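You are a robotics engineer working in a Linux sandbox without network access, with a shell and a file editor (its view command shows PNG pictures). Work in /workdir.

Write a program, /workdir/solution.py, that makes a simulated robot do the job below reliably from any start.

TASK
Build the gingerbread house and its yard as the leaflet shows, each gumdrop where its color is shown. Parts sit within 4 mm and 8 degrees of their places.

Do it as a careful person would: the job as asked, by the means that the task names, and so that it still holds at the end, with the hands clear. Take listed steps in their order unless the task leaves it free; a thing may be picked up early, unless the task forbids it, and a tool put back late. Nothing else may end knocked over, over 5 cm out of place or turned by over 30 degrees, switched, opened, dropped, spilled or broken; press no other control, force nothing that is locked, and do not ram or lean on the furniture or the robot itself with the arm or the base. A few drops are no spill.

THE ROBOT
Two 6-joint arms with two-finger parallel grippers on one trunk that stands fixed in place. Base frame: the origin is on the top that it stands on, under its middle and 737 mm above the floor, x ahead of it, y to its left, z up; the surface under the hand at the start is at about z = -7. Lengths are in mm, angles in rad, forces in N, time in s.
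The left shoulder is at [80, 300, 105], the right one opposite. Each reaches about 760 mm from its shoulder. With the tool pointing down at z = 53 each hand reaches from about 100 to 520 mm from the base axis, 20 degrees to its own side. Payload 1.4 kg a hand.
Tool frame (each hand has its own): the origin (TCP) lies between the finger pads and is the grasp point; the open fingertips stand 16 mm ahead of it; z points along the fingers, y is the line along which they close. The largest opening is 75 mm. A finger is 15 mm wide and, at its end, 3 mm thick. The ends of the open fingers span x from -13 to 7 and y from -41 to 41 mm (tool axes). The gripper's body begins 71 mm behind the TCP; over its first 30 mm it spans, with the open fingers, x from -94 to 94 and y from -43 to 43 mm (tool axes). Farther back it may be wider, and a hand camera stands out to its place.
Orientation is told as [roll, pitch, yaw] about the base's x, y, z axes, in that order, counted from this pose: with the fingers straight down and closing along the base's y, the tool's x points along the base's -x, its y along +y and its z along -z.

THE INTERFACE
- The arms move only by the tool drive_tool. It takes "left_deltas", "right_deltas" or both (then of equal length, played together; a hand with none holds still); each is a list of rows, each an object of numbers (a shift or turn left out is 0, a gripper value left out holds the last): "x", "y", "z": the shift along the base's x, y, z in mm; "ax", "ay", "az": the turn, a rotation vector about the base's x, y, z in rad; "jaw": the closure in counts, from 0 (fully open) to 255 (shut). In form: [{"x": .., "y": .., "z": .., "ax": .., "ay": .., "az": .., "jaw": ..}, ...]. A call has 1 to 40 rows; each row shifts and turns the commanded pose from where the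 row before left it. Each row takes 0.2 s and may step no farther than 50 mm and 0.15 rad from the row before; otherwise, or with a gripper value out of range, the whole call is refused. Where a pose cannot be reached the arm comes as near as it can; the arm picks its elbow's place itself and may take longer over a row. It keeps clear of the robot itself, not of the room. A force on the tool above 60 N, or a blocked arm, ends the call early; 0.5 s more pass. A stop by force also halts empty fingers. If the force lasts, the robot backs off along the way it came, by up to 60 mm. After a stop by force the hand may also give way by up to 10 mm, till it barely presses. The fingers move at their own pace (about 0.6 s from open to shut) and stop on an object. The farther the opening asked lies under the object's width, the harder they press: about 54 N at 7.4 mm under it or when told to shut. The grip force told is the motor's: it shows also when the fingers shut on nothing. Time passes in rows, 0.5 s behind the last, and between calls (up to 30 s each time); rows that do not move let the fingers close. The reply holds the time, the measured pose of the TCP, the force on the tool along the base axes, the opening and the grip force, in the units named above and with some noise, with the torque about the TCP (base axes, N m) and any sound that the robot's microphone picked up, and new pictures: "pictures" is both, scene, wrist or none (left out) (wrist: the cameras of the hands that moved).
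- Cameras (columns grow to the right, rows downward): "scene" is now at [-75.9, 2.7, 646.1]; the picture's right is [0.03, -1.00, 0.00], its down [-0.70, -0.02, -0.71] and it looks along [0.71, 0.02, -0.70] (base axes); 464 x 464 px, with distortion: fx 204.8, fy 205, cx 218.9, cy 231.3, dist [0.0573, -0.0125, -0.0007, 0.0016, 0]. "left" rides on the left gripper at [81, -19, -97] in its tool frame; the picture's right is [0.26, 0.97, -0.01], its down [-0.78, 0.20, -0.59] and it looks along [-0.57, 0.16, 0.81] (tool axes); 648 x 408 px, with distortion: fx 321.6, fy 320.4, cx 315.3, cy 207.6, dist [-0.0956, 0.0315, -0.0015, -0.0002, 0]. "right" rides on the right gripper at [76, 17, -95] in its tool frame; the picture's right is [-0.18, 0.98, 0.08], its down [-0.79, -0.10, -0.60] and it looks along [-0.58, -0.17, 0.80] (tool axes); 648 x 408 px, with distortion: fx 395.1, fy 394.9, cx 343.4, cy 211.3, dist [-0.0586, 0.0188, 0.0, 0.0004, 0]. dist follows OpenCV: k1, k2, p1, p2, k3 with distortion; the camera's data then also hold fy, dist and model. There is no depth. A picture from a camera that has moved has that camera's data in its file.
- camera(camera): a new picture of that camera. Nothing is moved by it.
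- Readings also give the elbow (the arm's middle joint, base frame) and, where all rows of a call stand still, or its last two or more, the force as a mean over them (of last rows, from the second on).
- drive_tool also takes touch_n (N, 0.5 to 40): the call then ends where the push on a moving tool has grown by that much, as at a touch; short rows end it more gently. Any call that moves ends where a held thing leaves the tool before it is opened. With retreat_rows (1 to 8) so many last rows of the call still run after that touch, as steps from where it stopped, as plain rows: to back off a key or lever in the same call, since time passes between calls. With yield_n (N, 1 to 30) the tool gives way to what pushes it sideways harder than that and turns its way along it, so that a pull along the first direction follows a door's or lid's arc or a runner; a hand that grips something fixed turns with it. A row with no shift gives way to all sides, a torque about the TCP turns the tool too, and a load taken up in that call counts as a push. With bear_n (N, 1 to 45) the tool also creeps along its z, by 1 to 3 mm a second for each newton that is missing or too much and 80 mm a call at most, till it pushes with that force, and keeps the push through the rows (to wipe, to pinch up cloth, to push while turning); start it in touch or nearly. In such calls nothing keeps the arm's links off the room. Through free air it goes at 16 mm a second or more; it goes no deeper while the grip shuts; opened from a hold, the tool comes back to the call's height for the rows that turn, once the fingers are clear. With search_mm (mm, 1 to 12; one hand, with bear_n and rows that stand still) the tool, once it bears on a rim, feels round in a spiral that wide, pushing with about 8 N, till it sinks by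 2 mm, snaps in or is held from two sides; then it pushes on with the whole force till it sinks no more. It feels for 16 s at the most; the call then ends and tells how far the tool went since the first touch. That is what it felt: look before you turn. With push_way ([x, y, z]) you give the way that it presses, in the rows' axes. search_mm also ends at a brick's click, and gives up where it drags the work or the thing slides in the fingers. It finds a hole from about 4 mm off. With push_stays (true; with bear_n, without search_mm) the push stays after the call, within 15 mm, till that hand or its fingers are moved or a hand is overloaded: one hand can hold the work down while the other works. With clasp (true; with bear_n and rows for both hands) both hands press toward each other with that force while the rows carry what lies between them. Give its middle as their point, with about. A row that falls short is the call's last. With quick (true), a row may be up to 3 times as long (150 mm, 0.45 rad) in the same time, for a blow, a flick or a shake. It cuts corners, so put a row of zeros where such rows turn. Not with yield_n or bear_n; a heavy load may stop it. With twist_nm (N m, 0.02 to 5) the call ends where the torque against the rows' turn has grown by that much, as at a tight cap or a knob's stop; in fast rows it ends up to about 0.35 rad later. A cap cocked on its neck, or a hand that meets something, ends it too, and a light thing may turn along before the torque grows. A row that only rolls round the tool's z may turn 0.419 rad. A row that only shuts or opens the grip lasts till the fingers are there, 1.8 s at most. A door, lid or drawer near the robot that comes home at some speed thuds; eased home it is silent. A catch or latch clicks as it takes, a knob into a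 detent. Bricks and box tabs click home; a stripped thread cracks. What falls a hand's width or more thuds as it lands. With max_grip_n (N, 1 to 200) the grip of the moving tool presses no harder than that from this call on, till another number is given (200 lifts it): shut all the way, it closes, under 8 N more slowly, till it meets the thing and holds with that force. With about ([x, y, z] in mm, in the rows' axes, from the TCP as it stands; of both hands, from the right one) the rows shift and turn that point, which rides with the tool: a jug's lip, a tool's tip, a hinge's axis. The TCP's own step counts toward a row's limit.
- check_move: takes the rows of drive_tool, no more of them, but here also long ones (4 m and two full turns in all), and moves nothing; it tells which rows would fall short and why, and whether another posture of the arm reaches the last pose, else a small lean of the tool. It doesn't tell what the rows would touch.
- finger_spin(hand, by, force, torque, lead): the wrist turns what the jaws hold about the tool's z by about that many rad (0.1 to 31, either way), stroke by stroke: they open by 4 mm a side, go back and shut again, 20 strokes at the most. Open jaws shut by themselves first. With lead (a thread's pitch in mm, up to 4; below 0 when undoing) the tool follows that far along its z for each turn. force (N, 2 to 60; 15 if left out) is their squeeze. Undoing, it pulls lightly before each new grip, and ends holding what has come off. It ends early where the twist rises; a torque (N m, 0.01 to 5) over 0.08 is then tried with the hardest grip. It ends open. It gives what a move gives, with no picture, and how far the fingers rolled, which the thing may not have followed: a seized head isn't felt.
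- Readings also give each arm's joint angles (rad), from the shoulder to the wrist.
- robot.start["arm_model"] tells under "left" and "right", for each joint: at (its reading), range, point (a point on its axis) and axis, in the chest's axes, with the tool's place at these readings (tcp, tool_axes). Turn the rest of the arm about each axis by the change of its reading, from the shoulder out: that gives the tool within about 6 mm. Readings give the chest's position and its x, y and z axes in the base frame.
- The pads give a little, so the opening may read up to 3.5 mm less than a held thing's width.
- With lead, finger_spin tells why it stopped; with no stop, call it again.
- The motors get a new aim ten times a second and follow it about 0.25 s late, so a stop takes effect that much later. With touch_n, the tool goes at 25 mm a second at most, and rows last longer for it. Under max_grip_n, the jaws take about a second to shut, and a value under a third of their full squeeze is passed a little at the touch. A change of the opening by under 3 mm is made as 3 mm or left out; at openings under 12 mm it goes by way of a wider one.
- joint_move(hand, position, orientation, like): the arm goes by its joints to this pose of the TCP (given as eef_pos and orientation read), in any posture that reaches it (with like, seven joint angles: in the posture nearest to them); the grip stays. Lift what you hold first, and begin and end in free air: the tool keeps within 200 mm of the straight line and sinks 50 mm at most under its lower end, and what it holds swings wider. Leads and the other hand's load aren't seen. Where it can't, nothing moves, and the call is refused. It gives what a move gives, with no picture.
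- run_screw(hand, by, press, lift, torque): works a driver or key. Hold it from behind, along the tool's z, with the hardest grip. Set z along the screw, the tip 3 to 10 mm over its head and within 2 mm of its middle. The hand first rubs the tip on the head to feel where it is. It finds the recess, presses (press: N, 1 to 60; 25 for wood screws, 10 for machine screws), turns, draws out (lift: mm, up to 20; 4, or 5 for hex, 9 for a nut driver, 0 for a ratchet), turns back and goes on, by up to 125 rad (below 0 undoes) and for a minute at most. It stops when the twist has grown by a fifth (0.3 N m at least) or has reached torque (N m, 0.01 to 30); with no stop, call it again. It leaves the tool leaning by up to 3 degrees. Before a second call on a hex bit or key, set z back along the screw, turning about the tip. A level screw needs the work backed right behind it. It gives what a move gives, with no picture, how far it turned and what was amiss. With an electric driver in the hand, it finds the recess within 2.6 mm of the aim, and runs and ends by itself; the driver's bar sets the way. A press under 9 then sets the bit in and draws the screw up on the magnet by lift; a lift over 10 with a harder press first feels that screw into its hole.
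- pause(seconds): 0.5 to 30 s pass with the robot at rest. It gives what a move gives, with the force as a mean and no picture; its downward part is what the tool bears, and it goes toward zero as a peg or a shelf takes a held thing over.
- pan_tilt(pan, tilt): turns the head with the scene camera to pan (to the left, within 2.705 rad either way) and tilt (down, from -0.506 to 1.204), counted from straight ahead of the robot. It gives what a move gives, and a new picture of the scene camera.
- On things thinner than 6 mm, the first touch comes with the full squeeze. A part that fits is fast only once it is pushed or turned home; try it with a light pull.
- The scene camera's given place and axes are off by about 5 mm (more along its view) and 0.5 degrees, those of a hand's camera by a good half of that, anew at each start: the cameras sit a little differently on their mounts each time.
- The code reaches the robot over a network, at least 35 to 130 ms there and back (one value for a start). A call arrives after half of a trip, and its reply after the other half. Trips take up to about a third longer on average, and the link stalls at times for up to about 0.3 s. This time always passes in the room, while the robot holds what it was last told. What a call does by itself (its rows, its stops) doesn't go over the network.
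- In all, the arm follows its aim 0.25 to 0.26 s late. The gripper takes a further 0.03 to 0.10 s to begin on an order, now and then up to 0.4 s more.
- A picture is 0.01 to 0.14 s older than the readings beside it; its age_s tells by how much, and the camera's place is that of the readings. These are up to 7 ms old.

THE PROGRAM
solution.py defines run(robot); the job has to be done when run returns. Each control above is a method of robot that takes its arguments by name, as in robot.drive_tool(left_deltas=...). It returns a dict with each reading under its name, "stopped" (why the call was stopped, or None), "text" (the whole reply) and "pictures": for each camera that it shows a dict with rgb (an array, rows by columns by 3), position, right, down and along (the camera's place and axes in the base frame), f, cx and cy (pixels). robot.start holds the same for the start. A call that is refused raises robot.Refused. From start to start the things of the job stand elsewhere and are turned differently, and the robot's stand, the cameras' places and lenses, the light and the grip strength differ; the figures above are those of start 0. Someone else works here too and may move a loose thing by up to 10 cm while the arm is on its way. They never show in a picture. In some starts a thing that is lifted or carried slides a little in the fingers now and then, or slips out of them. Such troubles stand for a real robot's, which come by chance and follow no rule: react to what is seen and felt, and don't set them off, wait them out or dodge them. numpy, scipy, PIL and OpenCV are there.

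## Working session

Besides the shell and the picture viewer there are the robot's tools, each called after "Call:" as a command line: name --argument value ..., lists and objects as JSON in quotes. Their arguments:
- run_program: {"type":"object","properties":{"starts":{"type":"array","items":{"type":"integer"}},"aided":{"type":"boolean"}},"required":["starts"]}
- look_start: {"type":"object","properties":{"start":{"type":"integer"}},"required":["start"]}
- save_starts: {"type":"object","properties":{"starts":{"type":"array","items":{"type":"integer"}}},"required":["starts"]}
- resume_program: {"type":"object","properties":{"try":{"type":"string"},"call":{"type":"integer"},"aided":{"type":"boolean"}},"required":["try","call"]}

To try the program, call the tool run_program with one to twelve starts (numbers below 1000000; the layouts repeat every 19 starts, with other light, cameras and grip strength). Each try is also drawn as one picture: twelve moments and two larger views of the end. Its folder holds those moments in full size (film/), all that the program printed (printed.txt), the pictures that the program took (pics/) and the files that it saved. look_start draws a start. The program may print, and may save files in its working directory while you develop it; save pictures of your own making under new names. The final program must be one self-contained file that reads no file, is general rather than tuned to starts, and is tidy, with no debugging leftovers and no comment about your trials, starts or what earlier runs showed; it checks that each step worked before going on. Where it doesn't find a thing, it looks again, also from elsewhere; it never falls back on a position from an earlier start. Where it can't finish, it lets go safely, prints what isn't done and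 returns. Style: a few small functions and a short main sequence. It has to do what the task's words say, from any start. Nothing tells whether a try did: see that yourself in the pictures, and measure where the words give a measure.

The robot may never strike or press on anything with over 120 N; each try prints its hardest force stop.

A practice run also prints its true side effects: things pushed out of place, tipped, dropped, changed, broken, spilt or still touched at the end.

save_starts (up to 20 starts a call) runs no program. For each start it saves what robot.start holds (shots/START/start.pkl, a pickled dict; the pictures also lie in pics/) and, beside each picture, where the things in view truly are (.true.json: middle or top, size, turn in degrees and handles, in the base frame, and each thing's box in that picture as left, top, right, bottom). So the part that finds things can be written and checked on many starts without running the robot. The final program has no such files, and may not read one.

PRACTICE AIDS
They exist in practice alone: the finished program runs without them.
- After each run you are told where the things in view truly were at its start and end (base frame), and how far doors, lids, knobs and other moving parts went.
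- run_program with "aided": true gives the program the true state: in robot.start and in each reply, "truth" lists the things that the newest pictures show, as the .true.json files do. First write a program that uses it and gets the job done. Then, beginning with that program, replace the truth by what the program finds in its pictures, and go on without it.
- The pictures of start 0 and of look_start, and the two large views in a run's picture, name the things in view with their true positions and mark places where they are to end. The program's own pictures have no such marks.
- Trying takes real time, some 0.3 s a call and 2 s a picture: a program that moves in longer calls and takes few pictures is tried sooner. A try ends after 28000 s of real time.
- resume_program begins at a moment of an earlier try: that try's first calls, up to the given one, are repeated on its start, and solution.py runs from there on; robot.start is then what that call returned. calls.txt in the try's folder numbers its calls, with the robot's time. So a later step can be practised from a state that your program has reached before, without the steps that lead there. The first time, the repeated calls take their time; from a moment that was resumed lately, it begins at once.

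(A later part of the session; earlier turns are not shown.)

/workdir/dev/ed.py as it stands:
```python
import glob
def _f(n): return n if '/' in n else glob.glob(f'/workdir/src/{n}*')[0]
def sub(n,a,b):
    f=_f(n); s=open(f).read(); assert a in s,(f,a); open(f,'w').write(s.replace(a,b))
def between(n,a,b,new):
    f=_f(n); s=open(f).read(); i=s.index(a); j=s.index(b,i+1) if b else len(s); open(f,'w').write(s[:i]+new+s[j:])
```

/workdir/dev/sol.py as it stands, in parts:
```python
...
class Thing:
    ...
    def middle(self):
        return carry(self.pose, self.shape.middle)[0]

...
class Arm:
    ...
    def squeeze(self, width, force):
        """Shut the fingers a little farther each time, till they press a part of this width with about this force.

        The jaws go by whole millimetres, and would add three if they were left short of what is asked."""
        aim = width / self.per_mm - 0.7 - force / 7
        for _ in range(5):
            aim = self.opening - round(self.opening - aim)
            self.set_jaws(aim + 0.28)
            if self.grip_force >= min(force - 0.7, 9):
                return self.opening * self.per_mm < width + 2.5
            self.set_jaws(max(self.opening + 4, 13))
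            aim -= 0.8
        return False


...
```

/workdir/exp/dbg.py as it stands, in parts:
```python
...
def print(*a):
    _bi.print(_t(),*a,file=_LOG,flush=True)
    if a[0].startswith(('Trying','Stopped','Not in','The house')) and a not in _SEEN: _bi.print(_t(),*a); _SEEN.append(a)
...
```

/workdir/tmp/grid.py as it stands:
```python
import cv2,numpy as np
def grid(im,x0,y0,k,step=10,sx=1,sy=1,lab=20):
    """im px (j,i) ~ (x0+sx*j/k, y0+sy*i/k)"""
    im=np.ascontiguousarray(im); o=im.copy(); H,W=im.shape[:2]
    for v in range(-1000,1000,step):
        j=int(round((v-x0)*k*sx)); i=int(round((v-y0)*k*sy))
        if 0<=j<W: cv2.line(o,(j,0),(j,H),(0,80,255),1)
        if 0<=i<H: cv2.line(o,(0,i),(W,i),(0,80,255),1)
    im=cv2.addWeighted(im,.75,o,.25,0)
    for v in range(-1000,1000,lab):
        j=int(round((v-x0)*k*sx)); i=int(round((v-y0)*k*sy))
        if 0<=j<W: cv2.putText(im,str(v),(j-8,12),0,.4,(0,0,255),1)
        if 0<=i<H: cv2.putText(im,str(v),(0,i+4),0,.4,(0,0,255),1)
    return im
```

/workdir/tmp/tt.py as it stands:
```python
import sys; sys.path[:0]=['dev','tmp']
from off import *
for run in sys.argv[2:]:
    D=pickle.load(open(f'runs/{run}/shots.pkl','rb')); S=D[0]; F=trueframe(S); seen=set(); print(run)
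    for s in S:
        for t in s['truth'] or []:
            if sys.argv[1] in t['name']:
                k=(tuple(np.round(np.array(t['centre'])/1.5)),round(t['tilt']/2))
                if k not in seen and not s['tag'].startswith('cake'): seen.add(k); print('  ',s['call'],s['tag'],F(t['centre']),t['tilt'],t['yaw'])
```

```bash
cd /workdir && cat src/35_kit.py; for f in runs/03[0-6]*/log.txt runs/028*/log.txt; do awk -v f=$f '/INSPECT .* gumdrop/{g=$0; t=1} /INSPECT (tree|fence|pumpkin|roof|ridge|chimney|wall|gable)/{t=0} /PLAN/{p=$0} /grip (True|False)/{if(t&&g!~/tilt [0-9] /){print f; print "  " substr(g,1,100); print "  " p; print "  " $0}; t=0}' $f; done
```

```text
# ---------------------------------------------------------------- the kit

WOOD_Z, TABLE_Z = -8.0, -20.0
# The robot's trunk and an arm's foot, and the boxes in the base frame that the robot keeps its arms out of.
TRUNK = np.array([((-200, -60, -20), (0, 60, 800)), ((-60, -45, -20), (56, 45, 155)), ((-150, -60, 560), (40, 60, 800))])
FOOT = np.array([((20, -35, -20), (95, 35, 140)), ((20, -110, -20), (99, 110, 1))])
GUARDED = [*TRUNK] + [((20, y - half, -20), (x, y + half, top)) for y in (300, -300) for x, half, top in ((118, 42, 140), (102, 115, 56))]
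ROOM_WALLS = [((-700, 540, -20), (900, 700, 900)), ((350, -900, -20), (800, 700, 900))]
FIXTURES = [((-600, -900, -200), (600, 900, -20)), ((-125, -424, -50), (193, 424, -8)), ((-110.7, -130, -50), (110.7, 130, 0))]
RACKS = ([((x + side - 3, near, -20), (x + side + 3, far, 4)) for x, side in grid((-64, 4.5, 71.5, 138.5), (-6.5, 6.5))
          for near, far in ((203, 261), (346, 385))]
         + [((x - 25, y - 4, -20), (x + 25, y + 4, 0.5)) for x, y in grid((-63, 22), (-193, -261))]
         + [((96, y - 4, -20), (125, y + 4, 0.5)) for y in (-203, -251)] + [((111, -346, -20), (131, -326, 4))])
STOCK = [((-150, 125, -20), (200, 480, 100)), ((-200, -520, -20), (220, 0, 35))]
LEAFLET = pose((203, 0, TABLE_Z), 0.61 * Y)


class Kind(Shape):
    """The shape of a part, with the stances in which it rests on a level top."""

    def __init__(self, name, tilts, *solids):
        super().__init__(*solids)
        self.name = name
        turns = turned(Y, np.radians(tilts)) @ pose(-self.middle)
        self.stances = pose(-carry(turns, self.edges[:, :3]).min(1) * Z) @ turns


def plate(name, half_outline, marks):
    """An upright piece of gingerbread that faces along x."""
    return Kind(name, (0, 90), Slab([mirrored(half_outline)], 6, GINGER, np.eye(4)[:, [1, 2, 0, 3]], marks))


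def window(x, y, half_x, half_y):
    panes = [rectangle(x + i * (half_x - 0.65), y + j * (half_y - 0.65), half_x / 2 - 1.1, half_y / 2 - 1.1)
             for i, j in grid((0.5, -0.5), (0.5, -0.5))]
    return [(PIPING, rectangle(x, y, half_x, half_y))] + [(WAFER, pane) for pane in panes]


GABLE = plate("gable", [(63.7, 0), (63.7, 59.5), (57.6, 64.4), (52.6, 58), (43.7, 66), (42.6, 64), (42.6, 31.8), (35.1, 31.8),
               (35.1, 71.2), (33.5, 75.8), (10.3, 96.1), (2.6, 96.1), (2.6, 104.5), (1.6, 106.7)],
              [(PIPING, rectangle(0, 27.9, 13.8, 20.1)), (RED, rectangle(0, 27.9, 12.1, 18.4)), *window(0, 68.55, 9, 8.75)]
              + [(PIPING, stroke((side * 12.1, 9.5), (-side * 12.1, 46.3), 1.1)) for side in (1, -1)]
              + [(PIPING, circle(side * (9.1 + 5.4 * i), 90.8 - 4.83 * i, 1.8)) for side in (1, -1) for i in range(5)])
WALL = plate("wall", [(35.5, 0), (36.7, 5), (36.7, 32), (44.3, 32), (44.3, 5), (45.5, 0), (57.8, 0), (57.8, 63.6)],
             window(16.95, 31.4, 10.05, 11.8) + window(-16.95, 31.4, 10.05, 11.8))
FENCE = plate("fence", [(31.8, 0), (31.8, 25), (27.3, 30.8), (22.65, 25), (22.65, 19.3), (18.3, 19.3), (18.3, 25), (13.65, 30.8),
               (9, 25), (9, 19.3), (4.65, 19.3), (4.65, 25), (0.1, 30.8)],
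              [(PIPING, rectangle(13.65 * i, 15.5, 1.2, 11.3)) for i in range(-2, 3)] + [(PIPING, rectangle(0, 13.8, 30.4, 0.9))])
TREE = plate("tree", [(10.6, 0), (10.6, 13.6), (21.2, 13.6), (11.3, 32.6), (16.3, 32.6), (7.5, 49.6), (11.2, 49.6), (0.1, 69)],
             [(GREEN, mirrored([(18.5, 14.6), (9, 32.6), (14, 33), (5.2, 49.6), (8.9, 50), (0, 65)]))]
             + [(PIPING, circle(x, y, 2.3)) for x, y in mirrored([(8.5, 20.2), (0, 24.4), (4.2, 38.3), (0, 54)])])
LATTICE = [(PIPING, stroke((x - 7.24, y - side * 6.25), (x + 7.24, y + side * 6.25), 1.3))
           for x, y, side in grid(np.arange(-3.5, 4) * 14.48, np.arange(-1.5, 2) * 12.5, (1, -1))]
ROOF = Kind("roof", [0], Slab([rectangle(0, 0, 59.4, 26.9)], 6, GINGER, pose(3 * Z), LATTICE, sides=[1]),
             Spun([(9.8, 5), (9.8, 18.3)], WHITE), Spun([(10.5, 10.5), (10.5, 13.8)], RED))
RIDGE = Kind("ridge", [0], Slab([rectangle(0, 0, 57.8, 10.5)] + [circle(x, 0, 4.3) for x in (-40.5, 0, 40.5)], 8.7, CHOCOLATE, pose(4.35 * Z)))
CHIMNEY = Kind("chimney", (0, 88, 180), Spun([(2.8, 0), (3.65, 2), (3.65, 11.2), (9.35, 11.2), (9.35, 39)], WAFER), Spun([(10.3, 38), (10.3, 41.3)], WHITE))
CHIMNEY.skin[CHIMNEY.skin[:, 7] == WHITE, 6] *= 8  # Only its cap tells it from wood in the shade.
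PUMPKIN = Kind("pumpkin", [0], Spun([(7, 0), (11.5, 3), (13.5, 7), (13.9, 10), (13.4, 14), (11, 18), (6, 20.5)], ORANGE),
                Spun([(2, 19), (2, 25.5)], GREEN))
GUMDROPS = {colour: Kind(name + " gumdrop", (0, 92), Spun([(8.2, 0), (8, 7), (7.5, 11), (6, 15.5), (3, 18)], colour))
            for colour, name in {RED: "red", YELLOW: "yellow", GREEN: "green", PURPLE: "purple"}.items()}
KIT = [ROOF, ROOF, GABLE, GABLE, WALL, WALL, RIDGE, TREE, TREE, FENCE, FENCE, PUMPKIN, *GUMDROPS.values(), CHIMNEY]


runs/030_start22/log.txt
  [709] INSPECT green gumdrop [-138.1 -269.1  -10.9] moved 2.6 tilt 92 q0.66 m0.76
  [709]   PLAN right cost 6.6 to [-155.1   -5.4  -11.8] hold [-10.8   2.9  21.5] tilts 26 22
  [728]    grip True w16.0 15.1/0.0 14.3/0.8 13.4/1.6 12.9/3.1
runs/030_start22/log.txt
  [753] INSPECT green gumdrop [-162.1   -9.8  -11.8] moved 0.4 tilt 92 q0.63 m0.81
  [753]   PLAN right cost 3.5 to [155.8   0.5  -4. ] hold [-9.9  5.7 18.3] tilts 35 37
  [766]    grip True w16.0 15.5/2.6
runs/030_start43/log.txt
  [680] INSPECT green gumdrop [ -71.  -442.9   -9.2] moved 2.3 tilt 92 q0.64 m0.83
  [680]   PLAN right cost 1.2 to [-197.4  -61.6  -16. ] hold [-11.8   0.   12.7] tilts 22 41
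  [690]    grip True w15.1 14.8/2.2
runs/030_start48/log.txt
  [766] INSPECT yellow gumdrop [-144.5 -208.   -11. ] moved 1.2 tilt 92 q0.66 m0.75
  [766]   PLAN left cost 1.4 to [-183.4   88.3  -11.8] hold [-13.9  -3.7  14.1] tilts 17 8
  [782]    grip True w15.9 15.5/1.5 15.2/4.4
runs/030_start48/log.txt
  [804] INSPECT yellow gumdrop [-182.9  101.1  -11.9] moved 5.3 tilt 92 q0.67 m0.82
  [804]   PLAN left cost 0.8 to [-168.7   49.   -11.8] hold [-12.    0.   11.5] tilts 2 2
  [817]    grip True w15.9 15.9/2.5
runs/030_start48/log.txt
  [872] INSPECT yellow gumdrop [-176.    53.3  -11.8] moved 0.3 tilt 92 q0.73 m0.82
  [872]   PLAN left cost 8.7 to [148.4  -2.8  -4. ] hold [-12.4  -7.2  14.2] tilts 43 33
  [887]    grip True w15.9 15.2/1.8 14.8/4.0
runs/031_start43/log.txt
  [763] INSPECT green gumdrop [ -76.6 -438.9   -8.8] moved 1.9 tilt 92 q0.66 m0.84
  [763]   PLAN right cost 1.3 to [-188.3  -56.7  -16. ] hold [-11.8   0.   12.7] tilts 22 43
  [775]    grip True w15.1 14.8/1.8 14.4/3.1
runs/031_start53/log.txt
  [1135] INSPECT red gumdrop [ -35.4 -443.4   -9.7] moved 2.0 tilt 92 q0.57 m0.67
  [1135]   PLAN right cost 1.2 to [157.4 126.6  -4. ] hold [-11.8   0.   12.7] tilts 22 41
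  [1147]    grip True w15.6 15.2/0.2 14.6/2.2
runs/031_start53/log.txt
  [1260] INSPECT yellow gumdrop [-141.9 -358.9  -10.4] moved 1.8 tilt 92 q0.68 m0.74
  [1260]   PLAN right cost 2.5 to [-193.2  135.2  -11.8] hold [-13.1   3.5  13.9] tilts 19 12
  [1282]    grip False w15.6 14.4/0.1 13.4/0.0 12.4/0.1 11.2/0.1 10.4/0.5
runs/031_start53/log.txt
  [1333] INSPECT yellow gumdrop [-141.7 -363.2  -11. ] moved 3.8 tilt 92 q0.47 m0.39
  [1333]   PLAN right cost 2.7 to [-165.7   86.   -11.8] hold [-13.9   3.7  14.1] tilts 17 8
  [1354]    grip True w15.6 14.2/0.1 13.0/0.1 11.8/0.0 10.6/0.4 9.6/3.3
runs/031_start53/log.txt
  [1408] INSPECT yellow gumdrop [-174.2   75.9  -16.1] moved 0.6 tilt 92 q0.54 m0.72
  [1408]   PLAN left cost 3.3 to [-157.9  -57.7  -16. ] hold [-16.    0.    8.4] tilts 22 41
  [1419]    grip True w15.6 14.8/1.9 14.4/2.9
runs/031_start53/log.txt
  [1574] INSPECT purple gumdrop [  11.3 -242.8    0.1] moved 2.3 tilt 92 q0.66 m0.79
  [1574]   PLAN right cost 3.9 to [162.2 -57.5  -4. ] hold [-15.5   4.1   8.4] tilts 26 41
  [1586]    grip True w15.6 15.2/1.0 14.8/3.6
runs/031_start53/log.txt
  [1728] INSPECT yellow gumdrop [-83.7  19.6   6.9] moved 0.7 tilt 16 q0.41 m0.21
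  [1728]   PLAN left cost 3.8 to [-84.8  19.2   0. ] hold [ 1.1 -1.1 26. ] tilts 4 20
  [1739]    grip True w15.6 15.2/1.2 14.4/2.1
runs/031_start6/log.txt
  [650] INSPECT red gumdrop [ 205.2 -376.1  -11.4] moved 0.6 tilt 92 q0.62 m0.56
  [650]   PLAN right cost 1.2 to [  52.5 -323.3    0.2] hold [-11.6   0.    6.4] tilts 8 8
  [662]    grip True w15.4 14.6/3.0
runs/031_start6/log.txt
  [694] INSPECT red gumdrop [  53.8 -315.2   -0.5] moved 0.4 tilt 92 q0.68 m0.74
  [694]   PLAN right cost 2.2 to [156.1  67.2  -4. ] hold [-13.7   0.   13.4] tilts 22 41
  [707]    grip True w15.4 15.0/1.5 14.6/3.5
runs/032_start0/log.txt
  [813] INSPECT yellow gumdrop [  -2.9 -439.5  -11.6] moved 1.8 tilt 92 q0.66 m0.83
  [813]   PLAN right cost 1.7 to [-157.5 -119.7  -16. ] hold [-13.7   0.   13.4] tilts 22 41
  [825]    grip True w14.9 14.7/1.3
runs/032_start45/log.txt
  [679] INSPECT green gumdrop [-144.  -330.8  -11.4] moved 1.3 tilt 92 q0.71 m0.81
  [679]   PLAN right cost 1.8 to [-195.9  -30.7  -11.8] hold [-13.3   3.6   9.9] tilts 19 12
  [689]    grip True w15.7 15.1/2.3
runs/032_start45/log.txt
  [715] INSPECT green gumdrop [-191.5  -37.5  -12.1] moved 0.6 tilt 92 q0.66 m0.83
  [715]   PLAN right cost 1.4 to [154.5 -93.7  -4. ] hold [-11.4   0.   18.3] tilts 32 31
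  [729]    grip True w15.7 15.4/0.6 14.6/2.2
runs/034_start53/log.txt
  [735] INSPECT red gumdrop [ -34.9 -442.5  -10.3] moved 2.2 tilt 92 q0.64 m0.69
  [735]   PLAN right cost 2.3 to [-184.5  -14.9  -16. ] hold [-14.9   0.   11.1] tilts 32 33
  [747]    grip True w15.6 14.6/3.7
runs/034_start9/log.txt
  [782] INSPECT green gumdrop [-145.2 -163.8  -10.8] moved 3.0 tilt 92 q0.59 m0.82
  [782]   PLAN left cost 3.6 to [-158.5    1.2  -16. ] hold [-13.8   3.7  14.2] tilts 35 33
  [795]    grip True w15.3 14.7/2.2
runs/036_start3/log.txt
  [701] INSPECT green gumdrop [-157.3 -267.   -10.3] moved 0.8 tilt 92 q0.61 m0.80
  [701]   PLAN right cost 9.6 to [-25.4 162.7  -4. ] hold [-13.1   6.   13. ] tilts 21 48
  [724]    grip True w19.1 18.2/0.0 17.0/0.0 16.3/0.3 15.6/2.8
runs/036_start5/log.txt
  [904] INSPECT green gumdrop [ -72.2 -441.3  -11.1] moved 0.7 tilt 92 q0.58 m0.77
  [904]   PLAN right cost 1.7 to [-171.7  -97.5  -16. ] hold [-13.7   0.   13.4] tilts 22 41
  [915]    grip True w15.1 14.8/1.7
runs/036_start53/log.txt
  [772] INSPECT red gumdrop [ -34.3 -441.1  -10.4] moved 1.9 tilt 92 q0.63 m0.66
  [772]   PLAN right cost 1.7 to [-161.   134.7  -16. ] hold [-13.7   0.   13.4] tilts 22 43
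  [784]    grip True w15.6 14.8/1.6
runs/036_start53/log.txt
  [912] INSPECT yellow gumdrop [-141.4 -357.   -10.5] moved 1.3 tilt 92 q0.70 m0.76
  [912]   PLAN right cost 5.7 to [-167.3 -101.5  -11.8] hold [-12.8   7.4   8.3] tilts 34 23
  [938]    grip False w15.6 14.8/0.8 14.0/0.2 13.2/0.1 12.0/0.0 11.0/0.0
runs/036_start53/log.txt
  [963] INSPECT yellow gumdrop [-141.3 -359.8  -13.9] moved 4.5 tilt 87 q0.65 m0.62
  [963]   PLAN right cost 12.6 to [  -8.4 -336.8   -4. ] hold [-13.5   3.1  11.9] tilts 21 49
  [977]    grip True w18.6 18.6/2.7
runs/036_start53/log.txt
  [1025] INSPECT yellow gumdrop [  10.4 -336.6   -3.1] moved 0.2 tilt 92 q0.41 m0.70
  [1025]   PLAN right cost 2.4 to [-148.7  153.9  -16. ] hold [-14.9   0.    8.5] tilts 22 41
  [1036]    grip True w15.6 14.8/1.6
runs/036_start7/log.txt
  [1378] INSPECT green gumdrop [-144.4 -332.6  -11.5] moved 1.5 tilt 92 q0.59 m0.77
  [1378]   PLAN right cost 5.2 to [-178.8  149.1  -11.8] hold [-12.8   7.4   8.3] tilts 34 18
  [1393]    grip True w15.8 15.1/3.4
runs/036_start7/log.txt
  [1425] INSPECT green gumdrop [-177.3  158.2  -12.4] moved 1.4 tilt 92 q0.52 m0.86
  [1425]   PLAN left cost 1.7 to [-197.2  117.5  -16. ] hold [-10.3   6.   16.8] tilts 42 21
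  [1439]    grip True w15.8 15.6/1.1 15.1/3.2
```

```bash
cd /workdir && ls -t exp | head; cat runs/033_start53/solution.py | tail -40; cat runs/033_start53/printed.txt | head -50; sed -n 914,932p runs/036_start53/calls.txt | cut -c1-250; cat tmp/t26.py; cat tmp/t40.py; cat dev/off.py
```

```text
dbg.py
probe.py
e11.py
log.py
e10.py
e9.py
e8.py
e7.py
common.py
e6.py
import numpy as np
def run(robot):
    def fence():
        r=robot.camera(camera='right')
        return [(t['centre'],t['tilt']) for t in r['truth'] if 'fence' in t['name'] and t['centre'][1]<250]
    def go(rows):
        r=robot.drive_tool(left_deltas=rows); print(rows[0],len(rows),r['left_eef_pos'],r['left_opening'],r['left_grip_force'],r['stopped'],fence())
    jaw=lambda o:[{'jaw':255*(1-o/75)}]
    print(fence())
    go(jaw(17)); go([{'z':3}]*2+[{}]); go([{'z':5.7}]*6+[{}]); robot.pause(seconds=8); print(fence())
    go(jaw(3.5)); go([{'z':-4}]*10+[{}]); go(jaw(17)); go([{'z':5.7}]*7+[{}])
[([201.0, 68.0, 30.0], 0)]
{'jaw': 197.2} 1 [194.5, 54.0, 45.5] 17.2 0.1 None [([198.0, 68.0, 30.0], 11)]
{'z': 3} 3 [194.5, 54.7, 47.2] 17.2 0.1 None [([198.0, 68.0, 31.0], 10)]
{'z': 5.7} 7 [193.5, 55.3, 81.0] 17.2 0.1 None [([197.0, 69.0, 65.0], 8)]
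[([197.0, 69.0, 65.0], 8)]
{'jaw': 243.1} 1 [194.2, 55.3, 82.0] 5.0 17.5 None [([202.0, 69.0, 65.0], 0)]
{'z': -4} 11 [194.5, 54.9, 51.3] 5.0 17.8 None [([201.0, 68.0, 35.0], 0)]
{'jaw': 197.2} 1 [195.5, 52.1, 49.8] 17.0 0.1 None [([201.0, 68.0, 29.0], 0)]
{'z': 5.7} 8 [194.3, 55.9, 80.3] 17.0 0.1 None [([201.0, 68.0, 29.0], 0)]
914 1854.3 s drive_tool
915 1855.4 s drive_tool
916 1855.5 s camera
917 1857.0 s drive_tool
918 1858.2 s drive_tool
919 1859.4 s drive_tool
920 1860.5 s drive_tool
921 1861.5 s drive_tool
922 1863.0 s drive_tool
923 1863.8 s drive_tool
924 1865.2 s drive_tool
925 1866.1 s drive_tool
926 1867.5 s drive_tool
927 1868.4 s drive_tool
928 1869.8 s drive_tool
929 1870.8 s drive_tool
930 1872.2 s drive_tool
931 1873.2 s drive_tool
932 1874.0 s drive_tool
import sys; sys.path[:0]=['dev','tmp']
from off import *
show(sys.argv[1],eval(sys.argv[2]),*map(int,sys.argv[3:]))
import sys; sys.path[:0]=['dev','tmp']
from off import *
run,side=sys.argv[1:3]; B,S,V=load(run); a=B.arms[side=='right']; TR=B.D[5]
for n in eval(sys.argv[3]):
    r=TR[n-1][3]
    if TR[n-1][0]!='drive_tool': continue
    a.reply=r; j=a.joints_read(a.tool_reading())
    P=parts_of([s for s in S if s['call']<=n][-1]['parts'])
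    c,rad=a.balls(j,a.opening); out=[]
    for i,t in enumerate(B.fixtures+P):
        d=t.shape.distance(carry(inv(t.pose),c[3:]))-rad[3:]
        out.append((round(float(d.min()),1),getattr(t.shape,'name',type(t.shape).__name__),tuple(c[3:][d.argmin()].round())))
    print(n,a.opening,a.frames(j)[6][:3,3],*[f"{o[0]} {o[1]} {np.array(o[2])}" for o in sorted(out,key=lambda o:o[0])[:4]])
import sys,pickle,time
sys.path[:0]=['/workdir/dev','/workdir/tmp']
import sol
from sol import *
from mont import mont
np.set_printoptions(precision=2,suppress=True,linewidth=200)
def offarms(start):
    st=pickle.load(open(f'/workdir/shots/{start}/start.pkl','rb')) if isinstance(start,int) else start
    r=SimpleNamespace(start=st); cp=find_cake(View(st['pictures']['scene']))
    return [Arm(r,s,cp) for s in ('left','right')]
def load(run):
    D=pickle.load(open(f'/workdir/runs/{run}/shots.pkl','rb')); S,st,cal=D[:3]
    B=Bench(SimpleNamespace(start=st))
    for a,(sh,own,sg) in zip(B.arms,cal):
        a.adopt(sh,own); a.sightings=sg; a.reply=dict(a.reply)
    if len(D)>3:
        B.parts=parts_of(D[4])
    B.D=D; B.fixtures += B.arms[0].stand()+B.arms[1].stand()
    def V(i):
        s=S[i]; a=B.arms[s['side']=='right']; o=B.other(a)
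        a.robot.camera=lambda camera:{'pictures':{camera:s['picture']}}
        a.reply[a.side+'_opening']=s['opening']; o.reply[o.side+'_opening']=s['oopen']; o.joints=s['ojoints']; o.play=a.play=0
        a.note=lambda r:None; a.joints=s['joints']
        return B.picture(a)
    for a in B.arms: learn_colours(a,[V(i) for i in tagged(S,'cake',a.side)])
    return B,S,V
def tagged(S,tag,side=None): return [i for i,s in enumerate(S) if s['tag']==tag and side in (None,s['side'])]
from grid import grid as G
def rect(v,F,x0,x1,y0,y1,k,z=0,step=5,lab=10,gam=.7):
    """plane x-y of frame F, y up"""
    xs=np.arange(x0,x1,1/k); ys=np.arange(y1,y0,-1/k)
    P=np.stack(np.broadcast_arrays(xs[None,:],ys[:,None],float(z)),-1)
    px=v.pixels(P.reshape(-1,3),F).reshape(P.shape[:2]+(2,))
    im=cv2.remap(v.rgb,np.float32(px),None,cv2.INTER_CUBIC)
    im=np.uint8(255*(im/255)**gam)
    return G(im,x0,y1,k,step,1,-1,lab) if step else im
UP=np.eye(4)[:,[1,2,0,3]]
NAMES={'gable':GABLE,'wall':WALL,'fence':FENCE,'tree':TREE,'roof':ROOF,'ridge':RIDGE,'chimney':CHIMNEY,'pumpkin':PUMPKIN,'red':GUMDROPS[RED],'yellow':GUMDROPS[YELLOW],'green':GUMDROPS[GREEN],'purple':GUMDROPS[PURPLE]}
def nameof(t): return next(k for k,v in NAMES.items() if v is t.shape)
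def truths(S):
    T={}
    for s in S:
        for t in s['truth'] or []: T[(t['name'],tuple(t['centre']))]=t
    return list(T.values())
def draw(v,things,k=1,occl=True,col=(0,255,255)):
    im=cv2.resize(np.uint8(255*(v.rgb/255)**.7),None,fx=k,fy=k,interpolation=cv2.INTER_CUBIC)
    for t in things:
        p=carry(t.pose,t.shape.contour(carry(inv(t.pose),v.eye)[0])[0])
        p=p[v.shows(p,things if occl else [t])]
        px=np.int32((v.pixels(p)+.5)*k); im[px[:,1],px[:,0]]=col
    return im
def base2world(B):
    a=B.arms[0]; C=inv(pose(a.shared[:3],a.shared[3:6])@a.given_base)
    bs=[inv(x.base@inv(x.shoulder)) for x in B.arms]
    return pose(np.mean([b[:3,3] for b in bs],0),Z*np.mean([np.arctan2(b[1,0],b[0,0]) for b in bs]))
def truething(t,B,dz=0):
    C=base2world(B); k=B.arms[0].per_mm
    name=next(n for n in NAMES if n in t['name'].split()); sh=NAMES[name]
    c=carry(inv(C),[t['centre']])[0]*k+dz*Z; yaw=np.radians(t['yaw'])-twist(C)[5]-(np.pi/2 if name in('gable','wall','fence','tree') else 0)
    return Thing(sh,pose(c,yaw*Z)@turned(X,np.radians(t['tilt']))@pose(-sh.middle))
def truethings(B,S):
    T=[t for t in truths(S) if any(n in t['name'].split() for n in NAMES)]
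    dz=WOOD_Z-np.median([truething(t,B).pose[2,3] for t in T if t['size'][1]<7])
    return [truething(t,B,dz) for t in T]
PAL={GINGER:(150,80,20),WHITE:(255,255,255),RED:(255,0,0),YELLOW:(255,255,0),GREEN:(0,255,0),PURPLE:(200,0,255),ORANGE:(255,140,0),CHOCOLATE:(0,80,255),WAFER:(255,150,200)}
def classes(v):
    ks=[RED,GREEN,PURPLE,YELLOW,ORANGE,WAFER,WHITE,CHOCOLATE,GINGER]; M=np.stack([v.colours[k] for k in ks]); 
    return np.uint8(np.array([PAL[k] for k in ks])[M.argmax(0)]*(M.max(0)*v.free)[...,None])

def tilt(t): return np.degrees(np.arccos(np.clip(t.pose[2,2],-1,1)))
def report(found,T):
    near=lambda t:min([x for x in T if x.shape is t.shape],key=lambda x:norm(x.middle-t.middle),default=t)
    A=np.array([t.middle for t in found]); D=np.array([near(t).middle-t.middle for t in found]); k=norm(D,axis=1)<25
    M=np.c_[np.ones(len(A)),A[:,1]]; D=D-M@np.linalg.lstsq(M[k],D[k],rcond=None)[0]; out=[]
    for t,d in zip(found,norm(D,axis=1)):
        tt=near(t); bad=d>4.5 or abs(tilt(t)-tilt(tt))>10
        out.append(f"{'**' if bad else ''}{nameof(t)} d{d:.0f} q{t.fit.quality:.2f} m{t.match:.2f}"+(f" t{tilt(t):.0f}/{tilt(tt):.0f}" if tilt(t)>3 or tilt(tt)>3 else ''))
    return out
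def crops(vs,p,n=4,r=45,k=2,things=()):
    out=[]
    for v in sorted([v for v in vs if v.shows(np.array([p],float))[0]],key=lambda v:norm(v.eye-p))[:n]:
        c=v.pixels(np.array([p],float))[0]
        out+=[cv2.getRectSubPix(draw(v,things,k),(2*r*k,2*r*k),tuple(map(float,c*k))),cv2.resize(cv2.getRectSubPix(classes(v),(2*r,2*r),tuple(map(float,c))),None,fx=k,fy=k)]
    return out+[np.zeros((2*r*k,2*r*k,3),np.uint8)]*(2*n-len(out))

def parts_of(L): return [Thing(next(k for k in KIT if k.name==n),p) for n,p in L]
def allviews(B,S,V,tags=('survey','inspect')):
    vs=[]
    for i,s in enumerate(S):
        if s['tag'].startswith(tags): vs.append(V(i)); vs[-1].tag=s['tag']; vs[-1].index=i
    return vs
RUNS=[f'015_start{i}' for i in (39,40,42,43)]+[f'016_start{i}' for i in (45,48,49,50,51,52,53,54,56)]
OLD=[f'013_start{i}' for i in (0,22,6,9,36,8)]
def show(run,calls,k=1,r=110,cols=4,name='tmp/a.png'):
    B,S,V=load(run); out=[]
    for i,s in enumerate(S):
        if s['call'] in calls:
            v=V(i); v.pose=s['pose']; T=parts_of([s['found']] if 'found' in s else s['parts'])
            if r and 'found' in s:
                c=v.pixels(T[0].middle[None])[0]; out.append(cv2.getRectSubPix(draw(v,T,k),(3*r*k,2*r*k),tuple(map(float,c*k))))
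            else: out.append(cv2.resize(draw(v,T,1),(3*r*k,2*r*k),interpolation=cv2.INTER_AREA) if r else draw(v,T,k))
            cv2.putText(out[-1],str(s['call']),(2,12),0,.45,(255,0,0))
    out+=[out[0]*0]*(-len(out)%min(cols,len(out)))
    cv2.imwrite(name,np.vstack([np.hstack(out[i:i+cols]) for i in range(0,len(out),cols)])[...,::-1])
def trueframe(S):
    """base -> kit frame, from the true places of the placed gables"""
    G=[[t for t in s['truth'] if 'gable' in t['name']] for s in S if s['truth'] and s['tag'].split()[-1] in('roof','ridge','chimney','fence','tree')]
    c=np.mean([np.mean([t['centre'] for t in g],0) for g in G if len(g)==2],0)
    cake=[t for s in S for t in s['truth'] or [] if 'cake' in t['name']][0]
    W=np.mean([np.diff(sorted([t['centre'] for t in g]),axis=0)[0] for g in G if len(g)==2],0)
    yaw=(np.radians((cake['yaw']+45)%90-45)+np.arctan2(W[1],W[0]))/2; k=sum(sorted(cake['size'])[1:])/(259.9+221.3)
    return lambda p:carry(turned(Z,-yaw),(np.array(p)-c)/k)[0]+(HOUSE_X,0,53.35)
```

```bash
cd /workdir && cat > solution.py <<'E'
import numpy as np
def run(robot):
    def g():
        r=robot.camera(camera='right')
        return [(t['centre'],t['size'],t['tilt'],t['yaw']) for t in r['truth'] if 'yellow' in t['name']]
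    def go(rows):
        r=robot.drive_tool(right_deltas=rows); print(rows[0],len(rows),r['right_eef_pos'],r['right_opening'],r['right_grip_force'],r['right_wrist_force'],r['stopped'],g())
    jaw=lambda o:[{'jaw':255*(1-o/75)}]
    print(g())
    go(jaw(18.1)); go(jaw(22)); go(jaw(17.1)); go(jaw(22)); go(jaw(16.1)); go(jaw(22)); go(jaw(15.1)); go(jaw(22))
E
```

```text
(no output)
```

Call:
resume_program --try "036_start53" --call 928 --aided true

```text
start 53: the program ran to its end; ended at 1879 s after 17 calls; force stops 0; side effects: the hand isn't clear of ginger yellow; picture: runs/037_start53/film.png
truly, at the start (base frame, mm): gingerbread gable middle [342.0, 237.0, 60.0], turned 92.0 degrees; gingerbread wall middle [226.0, 221.0, 38.0], turned 91.0 degrees; gingerbread fence middle [382.0, 339.0, 22.0], turned 84.0 degrees; gingerbread roof middle [248.0, -241.0, 24.0], turned 79.0 degrees; gingerbread gable middle [405.0, 231.0, 60.0], turned 86.0 degrees; gingerbread wall middle [293.0, 221.0, 38.0], turned 91.0 degrees; gingerbread fence middle [406.0, 359.0, 22.0], turned 84.0 degrees; gingerbread tree middle [307.0, 354.0, 41.0], turned 82.0 degrees; gingerbread roof middle [337.0, -231.0, 24.0], turned 90.0 degrees; chocolate ridge middle [414.0, -243.0, 19.0], turned 100.0 degrees; wafer chimney middle [459.0, -180.0, 27.0], turned -161.0 degrees; green gumdrop middle [176.0, -255.0, 15.0], turned -75.0 degrees; purple gumdrop middle [364.0, -453.0, 4.0], turned 156.0 degrees; marzipan pumpkin middle [435.0, -401.0, 19.0], turned 143.0 degrees; pastry work board middle [324.0, -11.0, 7.0], turned -89.0 degrees; iced cake board middle [290.0, -11.0, 14.0], turned -89.0 degrees
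truly, at the end (base frame, mm): gingerbread gable middle [279.0, -10.0, 68.0], turned 90.0 degrees; gingerbread fence middle [201.0, 67.0, 29.0], turned -89.0 degrees; gingerbread tree middle [321.0, -111.0, 49.0], turned -89.0 degrees; gingerbread roof middle [320.0, -50.0, 97.0], turned 0.0 degrees; gingerbread gable middle [360.0, -10.0, 68.0], turned 91.0 degrees; gingerbread wall middle [320.0, -50.0, 46.0], turned -180.0 degrees; gingerbread fence middle [203.0, -92.0, 29.0], turned -89.0 degrees; gingerbread tree middle [319.0, 90.0, 49.0], turned -90.0 degrees; gingerbread roof middle [322.0, 29.0, 97.0], turned -180.0 degrees; chocolate ridge middle [320.0, -10.0, 115.0], turned -180.0 degrees; wafer chimney middle [321.0, -9.0, 129.0], turned -126.0 degrees; yellow gumdrop middle [151.0, -371.0, 2.0], turned 86.0 degrees; purple gumdrop middle [364.0, -453.0, 4.0], turned 156.0 degrees; marzipan pumpkin middle [248.0, -90.0, 27.0], turned -15.0 degrees; iced cake board middle [291.0, -11.0, 14.0], turned -90.0 degrees; pastry work board middle [324.0, -11.0, 7.0], turned -90.0 degrees
[([151.0, -372.0, 2.0], [16.0, 16.0, 18.0], 92, 85.0)]
{'jaw': 193.45999999999998} 1 [153.7, -377.7, 20.5] 17.8 0.1 [0.3, -0.6, 0.6] None [([151.0, -372.0, 2.0], [16.0, 16.0, 18.0], 92, 85.0)]
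{'jaw': 180.2} 1 [154.1, -377.6, 20.0] 21.8 0.1 [-0.3, 0.4, 0.0] None [([151.0, -372.0, 2.0], [16.0, 16.0, 18.0], 92, 85.0)]
{'jaw': 196.86} 1 [153.9, -377.8, 20.3] 16.8 0.0 [-0.1, 0.3, -0.3] None [([151.0, -371.0, 2.0], [16.0, 16.0, 18.0], 92, 83.0)]
{'jaw': 180.2} 1 [154.0, -377.7, 20.3] 21.8 0.0 [-0.3, -0.3, 0.1] None [([151.0, -371.0, 3.0], [16.0, 16.0, 18.0], 92, 80.0)]
{'jaw': 200.26} 1 [154.0, -377.7, 20.3] 15.8 0.0 [-0.1, 0.3, 1.1] None [([151.0, -370.0, 3.0], [16.0, 16.0, 18.0], 92, 80.0)]
{'jaw': 180.2} 1 [154.0, -377.7, 20.3] 21.8 0.1 [-0.4, 1.0, -1.4] None [([151.0, -371.0, 3.0], [16.0, 16.0, 18.0], 92, 81.0)]
{'jaw': 203.66} 1 [154.0, -377.7, 20.3] 15.0 1.1 [-0.3, 0.1, -0.3] None [([151.0, -370.0, 3.0], [16.0, 16.0, 18.0], 92, 81.0)]
{'jaw': 180.2} 1 [154.0, -377.7, 20.3] 22.0 0.1 [1.1, -0.1, -0.7] None [([151.0, -371.0, 2.0], [16.0, 16.0, 18.0], 92, 86.0)]
```

```bash
cd /workdir && export OMP_NUM_THREADS=1; PYTHONPATH=dev python3 - <<'E'
from ed import *
sub('50','''        The jaws go by whole millimetres, and would add three if they were left short of what is asked."""
        aim = width / self.per_mm - 0.7 - force / 7
        for _ in range(5):''','''        The jaws go by whole millimetres, and would add three if they were left short of what is asked.
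        A soft part is first nudged into the middle."""
        nudges = 3 * (force < 3)
        aim = width / self.per_mm - 0.7 - force / 7 + nudges
        for _ in range(5 + nudges):''')
E
awk '/^\[(5[89][0-9]|6[0-9][0-9]|7[0-9][0-9])\]/' runs/036_start1/log.txt | cut -c1-230 | grep -v "cake [lr]\|SITS \(gable\|wall\|roof\|ridge\|chimney\|fence\)"; python3 tmp/tt.py tree 036_start1
```

```text
[586] INSPECT tree [-74.7 366.4  26.3] moved 2.5 tilt 0 q0.48 m0.53
[586]   PLAN left cost 0.3 to [-198.2   92.6  -20. ] hold [ 0.   1.1 47.7] tilts 20 20
[590]    judge 1 (-0.3 0.3 -0.0 | -0.0 -0.0 -0.0) q0.46 m0.42
[600]    grip True w6.2 5.4/12.8
[608]    held 2 (-0.1 0.2 2.9 | -0.0 0.1 -0.0) q0.42 m0.43
[613]    held 2 (0.0 0.2 -0.5 | 0.0 -0.1 0.0) q0.47 m0.41
[621]    lower -0.2,0.3,7.5/-0 -0.0,-0.5,3.1/0 -0.9,-1.0,1.8/3
[625]    judge 2 (0.5 0.4 0.0 | 1.6 -0.4 -0.1) q0.41 m0.38
[632] INSPECT tree [-197.5   91.8   15.3] moved 1.6 tilt 0 q0.41 m0.42
[632]   PLAN right cost 0.6 to [  28.8 -100.2    0. ] hold [ 0.   3.5 60.5] tilts 10 10
[637]    judge 1 (-0.2 -1.2 -0.0 | -0.0 -0.0 -0.2) q0.28 m-0.08
[637] Trying again: the tree isn't where it was.
[650]    judge 4 (0.4 0.7 1.2 | -0.2 1.1 -0.5) q0.53 m0.40
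[650]    judge 4 (1.0 0.7 0.1 | -0.7 0.2 -1.1) q0.50 m0.30
[650]    judge 4 (0.2 -0.3 0.3 | -1.3 -0.3 -0.6) q0.52 m0.30
[650]    judge 4 (-0.6 -1.1 1.6 | -0.1 1.1 -0.5) q0.44 m0.30
[650]    judge 4 (0.4 1.0 0.1 | 0.5 -0.2 0.3) q0.59 m0.36
[650]    judge 4 (-0.1 1.1 -0.4 | -1.0 -0.3 -0.0) q0.56 m0.11
[650]    judge 4 (-0.3 0.3 -0.1 | 0.5 -0.1 -0.1) q0.63 m0.00
[650]    judge 4 (0.2 0.4 -0.1 | 0.1 -0.0 0.0) q0.45 m0.30
[650]    judge 4 (-0.3 -0.0 -0.8 | 0.5 0.7 0.1) q0.55 m0.53
[650]    judge 4 (-0.2 0.2 -0.9 | 0.1 0.2 -0.2) q0.59 m0.56
[650]    judge 4 (-1.0 -0.4 0.2 | 0.3 1.1 -0.5) q0.41 m0.40
[650]   SITS tree True [-0.  -0.  -0.3] tilt 0.5 yaw 2.1
[657] INSPECT tree [-198.    91.5   15.3] moved 0.5 tilt 0 q0.44 m0.42
[657]   PLAN right cost 1.3 to [  28.8 -100.2    0. ] hold [-0.  -3.8 56.4] tilts 10 10
[663]    judge 1 (0.0 0.3 -0.0 | -0.0 0.0 -0.1) q0.22 m0.33
[663] Trying again: the tree isn't where it was.
[676]    judge 4 (0.6 0.4 0.6 | -0.1 0.3 -0.6) q0.58 m0.33
[676]    judge 4 (0.8 0.5 -0.1 | -0.2 0.4 -0.7) q0.45 m0.18
[676]    judge 4 (0.2 -0.5 0.6 | -1.6 -0.2 -0.8) q0.51 m0.26
[676]    judge 4 (-0.1 -1.3 1.3 | -0.8 0.2 -0.5) q0.45 m0.27
[676]    judge 4 (0.5 1.2 0.5 | 0.2 -0.6 0.6) q0.62 m0.36
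[676]    judge 4 (-0.0 0.9 -0.4 | -0.8 -0.0 -0.0) q0.61 m0.35
[676]    judge 4 (-0.3 0.1 -0.1 | 0.3 -0.1 0.0) q0.56 m0.03
[676]    judge 4 (0.5 0.8 0.1 | 0.1 -0.0 -0.0) q0.44 m0.19
[676]    judge 4 (-0.0 -0.2 -0.6 | 0.4 -0.1 0.5) q0.57 m0.50
[676]    judge 4 (-0.3 -0.4 -0.2 | -0.1 -0.1 -0.3) q0.58 m0.50
[676]    judge 4 (-0.4 -0.4 0.5 | 0.2 0.6 -0.5) q0.40 m0.38
[676]   SITS tree True [ 0.3  0.  -0.1] tilt 0.5 yaw 2.2
[683] INSPECT tree [-197.8   91.8   15.8] moved 0.6 tilt 0 q0.42 m0.41
[683]   PLAN left cost 0.3 to [172.2 -30.1  -8. ] hold [ 0.   1.1 47.7] tilts 20 20
[687]    judge 1 (-0.6 0.1 -0.0 | 0.0 -0.0 -0.2) q0.29 m0.30
[698]    grip True w6.2 5.4/12.8
[706]    held 2 (-0.2 1.1 0.8 | 0.4 -0.1 0.0) q0.45 m0.33
[710]    held 2 (-0.1 0.4 -0.3 | 0.1 -0.0 -0.0) q0.49 m0.33
[717]    lower -0.8,0.4,8.5/1 -0.7,0.4,6.9/1
[721]    judge 2 (-1.5 -1.5 -2.7 | 0.1 2.2 1.1) q0.34 m0.42
[729]    grip True w6.2 2.7/0.2 3.4/0.0 0.7/0.1 0.0/38.4
[730] Trying again: the left hand doesn't get to its place.
[739]    lower 0.7,-1.8,32.6/1 W0.7,-0.4,31.7/0 0.2,-0.6,30.1/-0 0.2,-0.7,29.3/-0 W1.3,-1.9,28.8/1 0.6,-0.8,28.4/-0
[753]    judge 4 (0.2 0.4 1.2 | -0.4 1.2 -0.5) q0.56 m0.35
[753]    judge 4 (0.9 0.8 -0.1 | -0.4 0.2 -1.0) q0.46 m0.23
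[753]    judge 4 (-0.2 -0.7 0.5 | -1.6 0.0 -0.4) q0.49 m0.31
[753]    judge 4 (-0.4 -1.4 1.6 | -1.5 -0.4 -0.5) q0.46 m0.37
[753]    judge 4 (0.3 0.9 -0.0 | 0.5 -0.1 0.2) q0.61 m0.40
[753]    judge 4 (-0.2 0.8 -0.2 | -0.1 -0.3 0.4) q0.54 m0.06
[753]    judge 4 (-0.3 0.2 -0.3 | 0.5 -0.0 0.1) q0.55 m-0.07
[753]    judge 4 (0.8 0.9 0.2 | 0.4 -0.2 0.0) q0.45 m0.11
[753]    judge 4 (-0.0 -0.1 -0.7 | 0.6 -0.1 0.6) q0.56 m0.49
[753]    judge 4 (-0.1 -0.1 -0.9 | 0.0 0.1 0.0) q0.58 m0.55
[753]    judge 4 (-0.3 -0.5 0.2 | 0.3 0.4 -0.5) q0.39 m0.39
[753]   SITS tree True [ 0.3 -0.1 -0.3] tilt 0.7 yaw 2.1
[768] FOUND 17 pictures 197 tree [129.5 -32.3  15.8]
[775] INSPECT tree [199.5 -87.1  -8.7] moved 91.2 tilt 90 q0.30 m0.53
[778] INSPECT tree [198.2 -87.5  -6.6] moved 2.5 tilt 90 q0.30 m0.56
[780] INSPECT tree [195.1 -88.3  -5.1] moved 3.5 tilt 94 q0.45 m0.62
[780] Trying again: no hand can take the tree to its place.
[792]    judge 4 (0.2 0.1 0.7 | -0.1 0.7 -0.4) q0.51 m0.26
[792]    judge 4 (0.9 0.7 -0.5 | -0.0 0.3 -0.7) q0.45 m0.24
[792]    judge 4 (0.1 -0.8 1.1 | -1.5 -0.2 -0.7) q0.50 m0.20
[792]    judge 4 (-0.2 -1.5 1.3 | -1.3 0.0 -0.5) q0.46 m0.28
[792]    judge 4 (0.4 1.1 0.2 | 0.5 -0.5 0.4) q0.61 m0.36
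[792]    judge 4 (0.2 0.6 -0.1 | -0.5 0.2 0.4) q0.57 m0.21
[792]    judge 4 (-0.3 -0.1 -0.4 | 0.0 -0.1 0.2) q0.58 m-0.03
[792]    judge 4 (1.0 0.4 -0.3 | 0.5 -0.6 0.1) q0.42 m0.15
[792]    judge 4 (0.0 -0.0 -0.7 | 0.6 -0.4 0.7) q0.57 m0.42
[792]    judge 4 (0.4 -0.1 -0.4 | 0.8 -0.3 -0.4) q0.52 m0.59
[792]    judge 4 (0.2 -0.6 0.1 | 0.3 -0.4 -0.4) q0.41 m0.38
[792]   SITS tree True [ 0.3 -0.2 -0.4] tilt 1.4 yaw 2.2
[799] INSPECT tree [195.4 -88.2  -5.5] moved 0.5 tilt 94 q0.48 m0.65
[799] Trying again: no hand can take the tree to its place.
036_start1
   42 survey [ -8.9  379.56  27.26] 0 93.0
   45 survey [-75.35 365.87  27.26] 0 86.0
   558 put tree [ 29.62 100.91  60.11] 0 -91.0
   564 put tree [28.67 99.93 44.65] 0 -91.0
   577 put tree [27.7  99.91 34.99] 0 -91.0
   607 put tree [-198.31   92.24   41.75] 0 -167.0
   612 put tree [-197.32   91.29   23.4 ] 0 -166.0
   624 put tree [-198.27   90.31   15.67] 0 -167.0
   705 put tree [172.9  -29.07  53.35] 0 -101.0
   709 put tree [172.93 -31.    36.92] 0 -101.0
   720 put tree [171.97 -31.02  27.26] 0 -101.0
   744 follow [195.16 -88.61  -5.59] 94 -167.0
```

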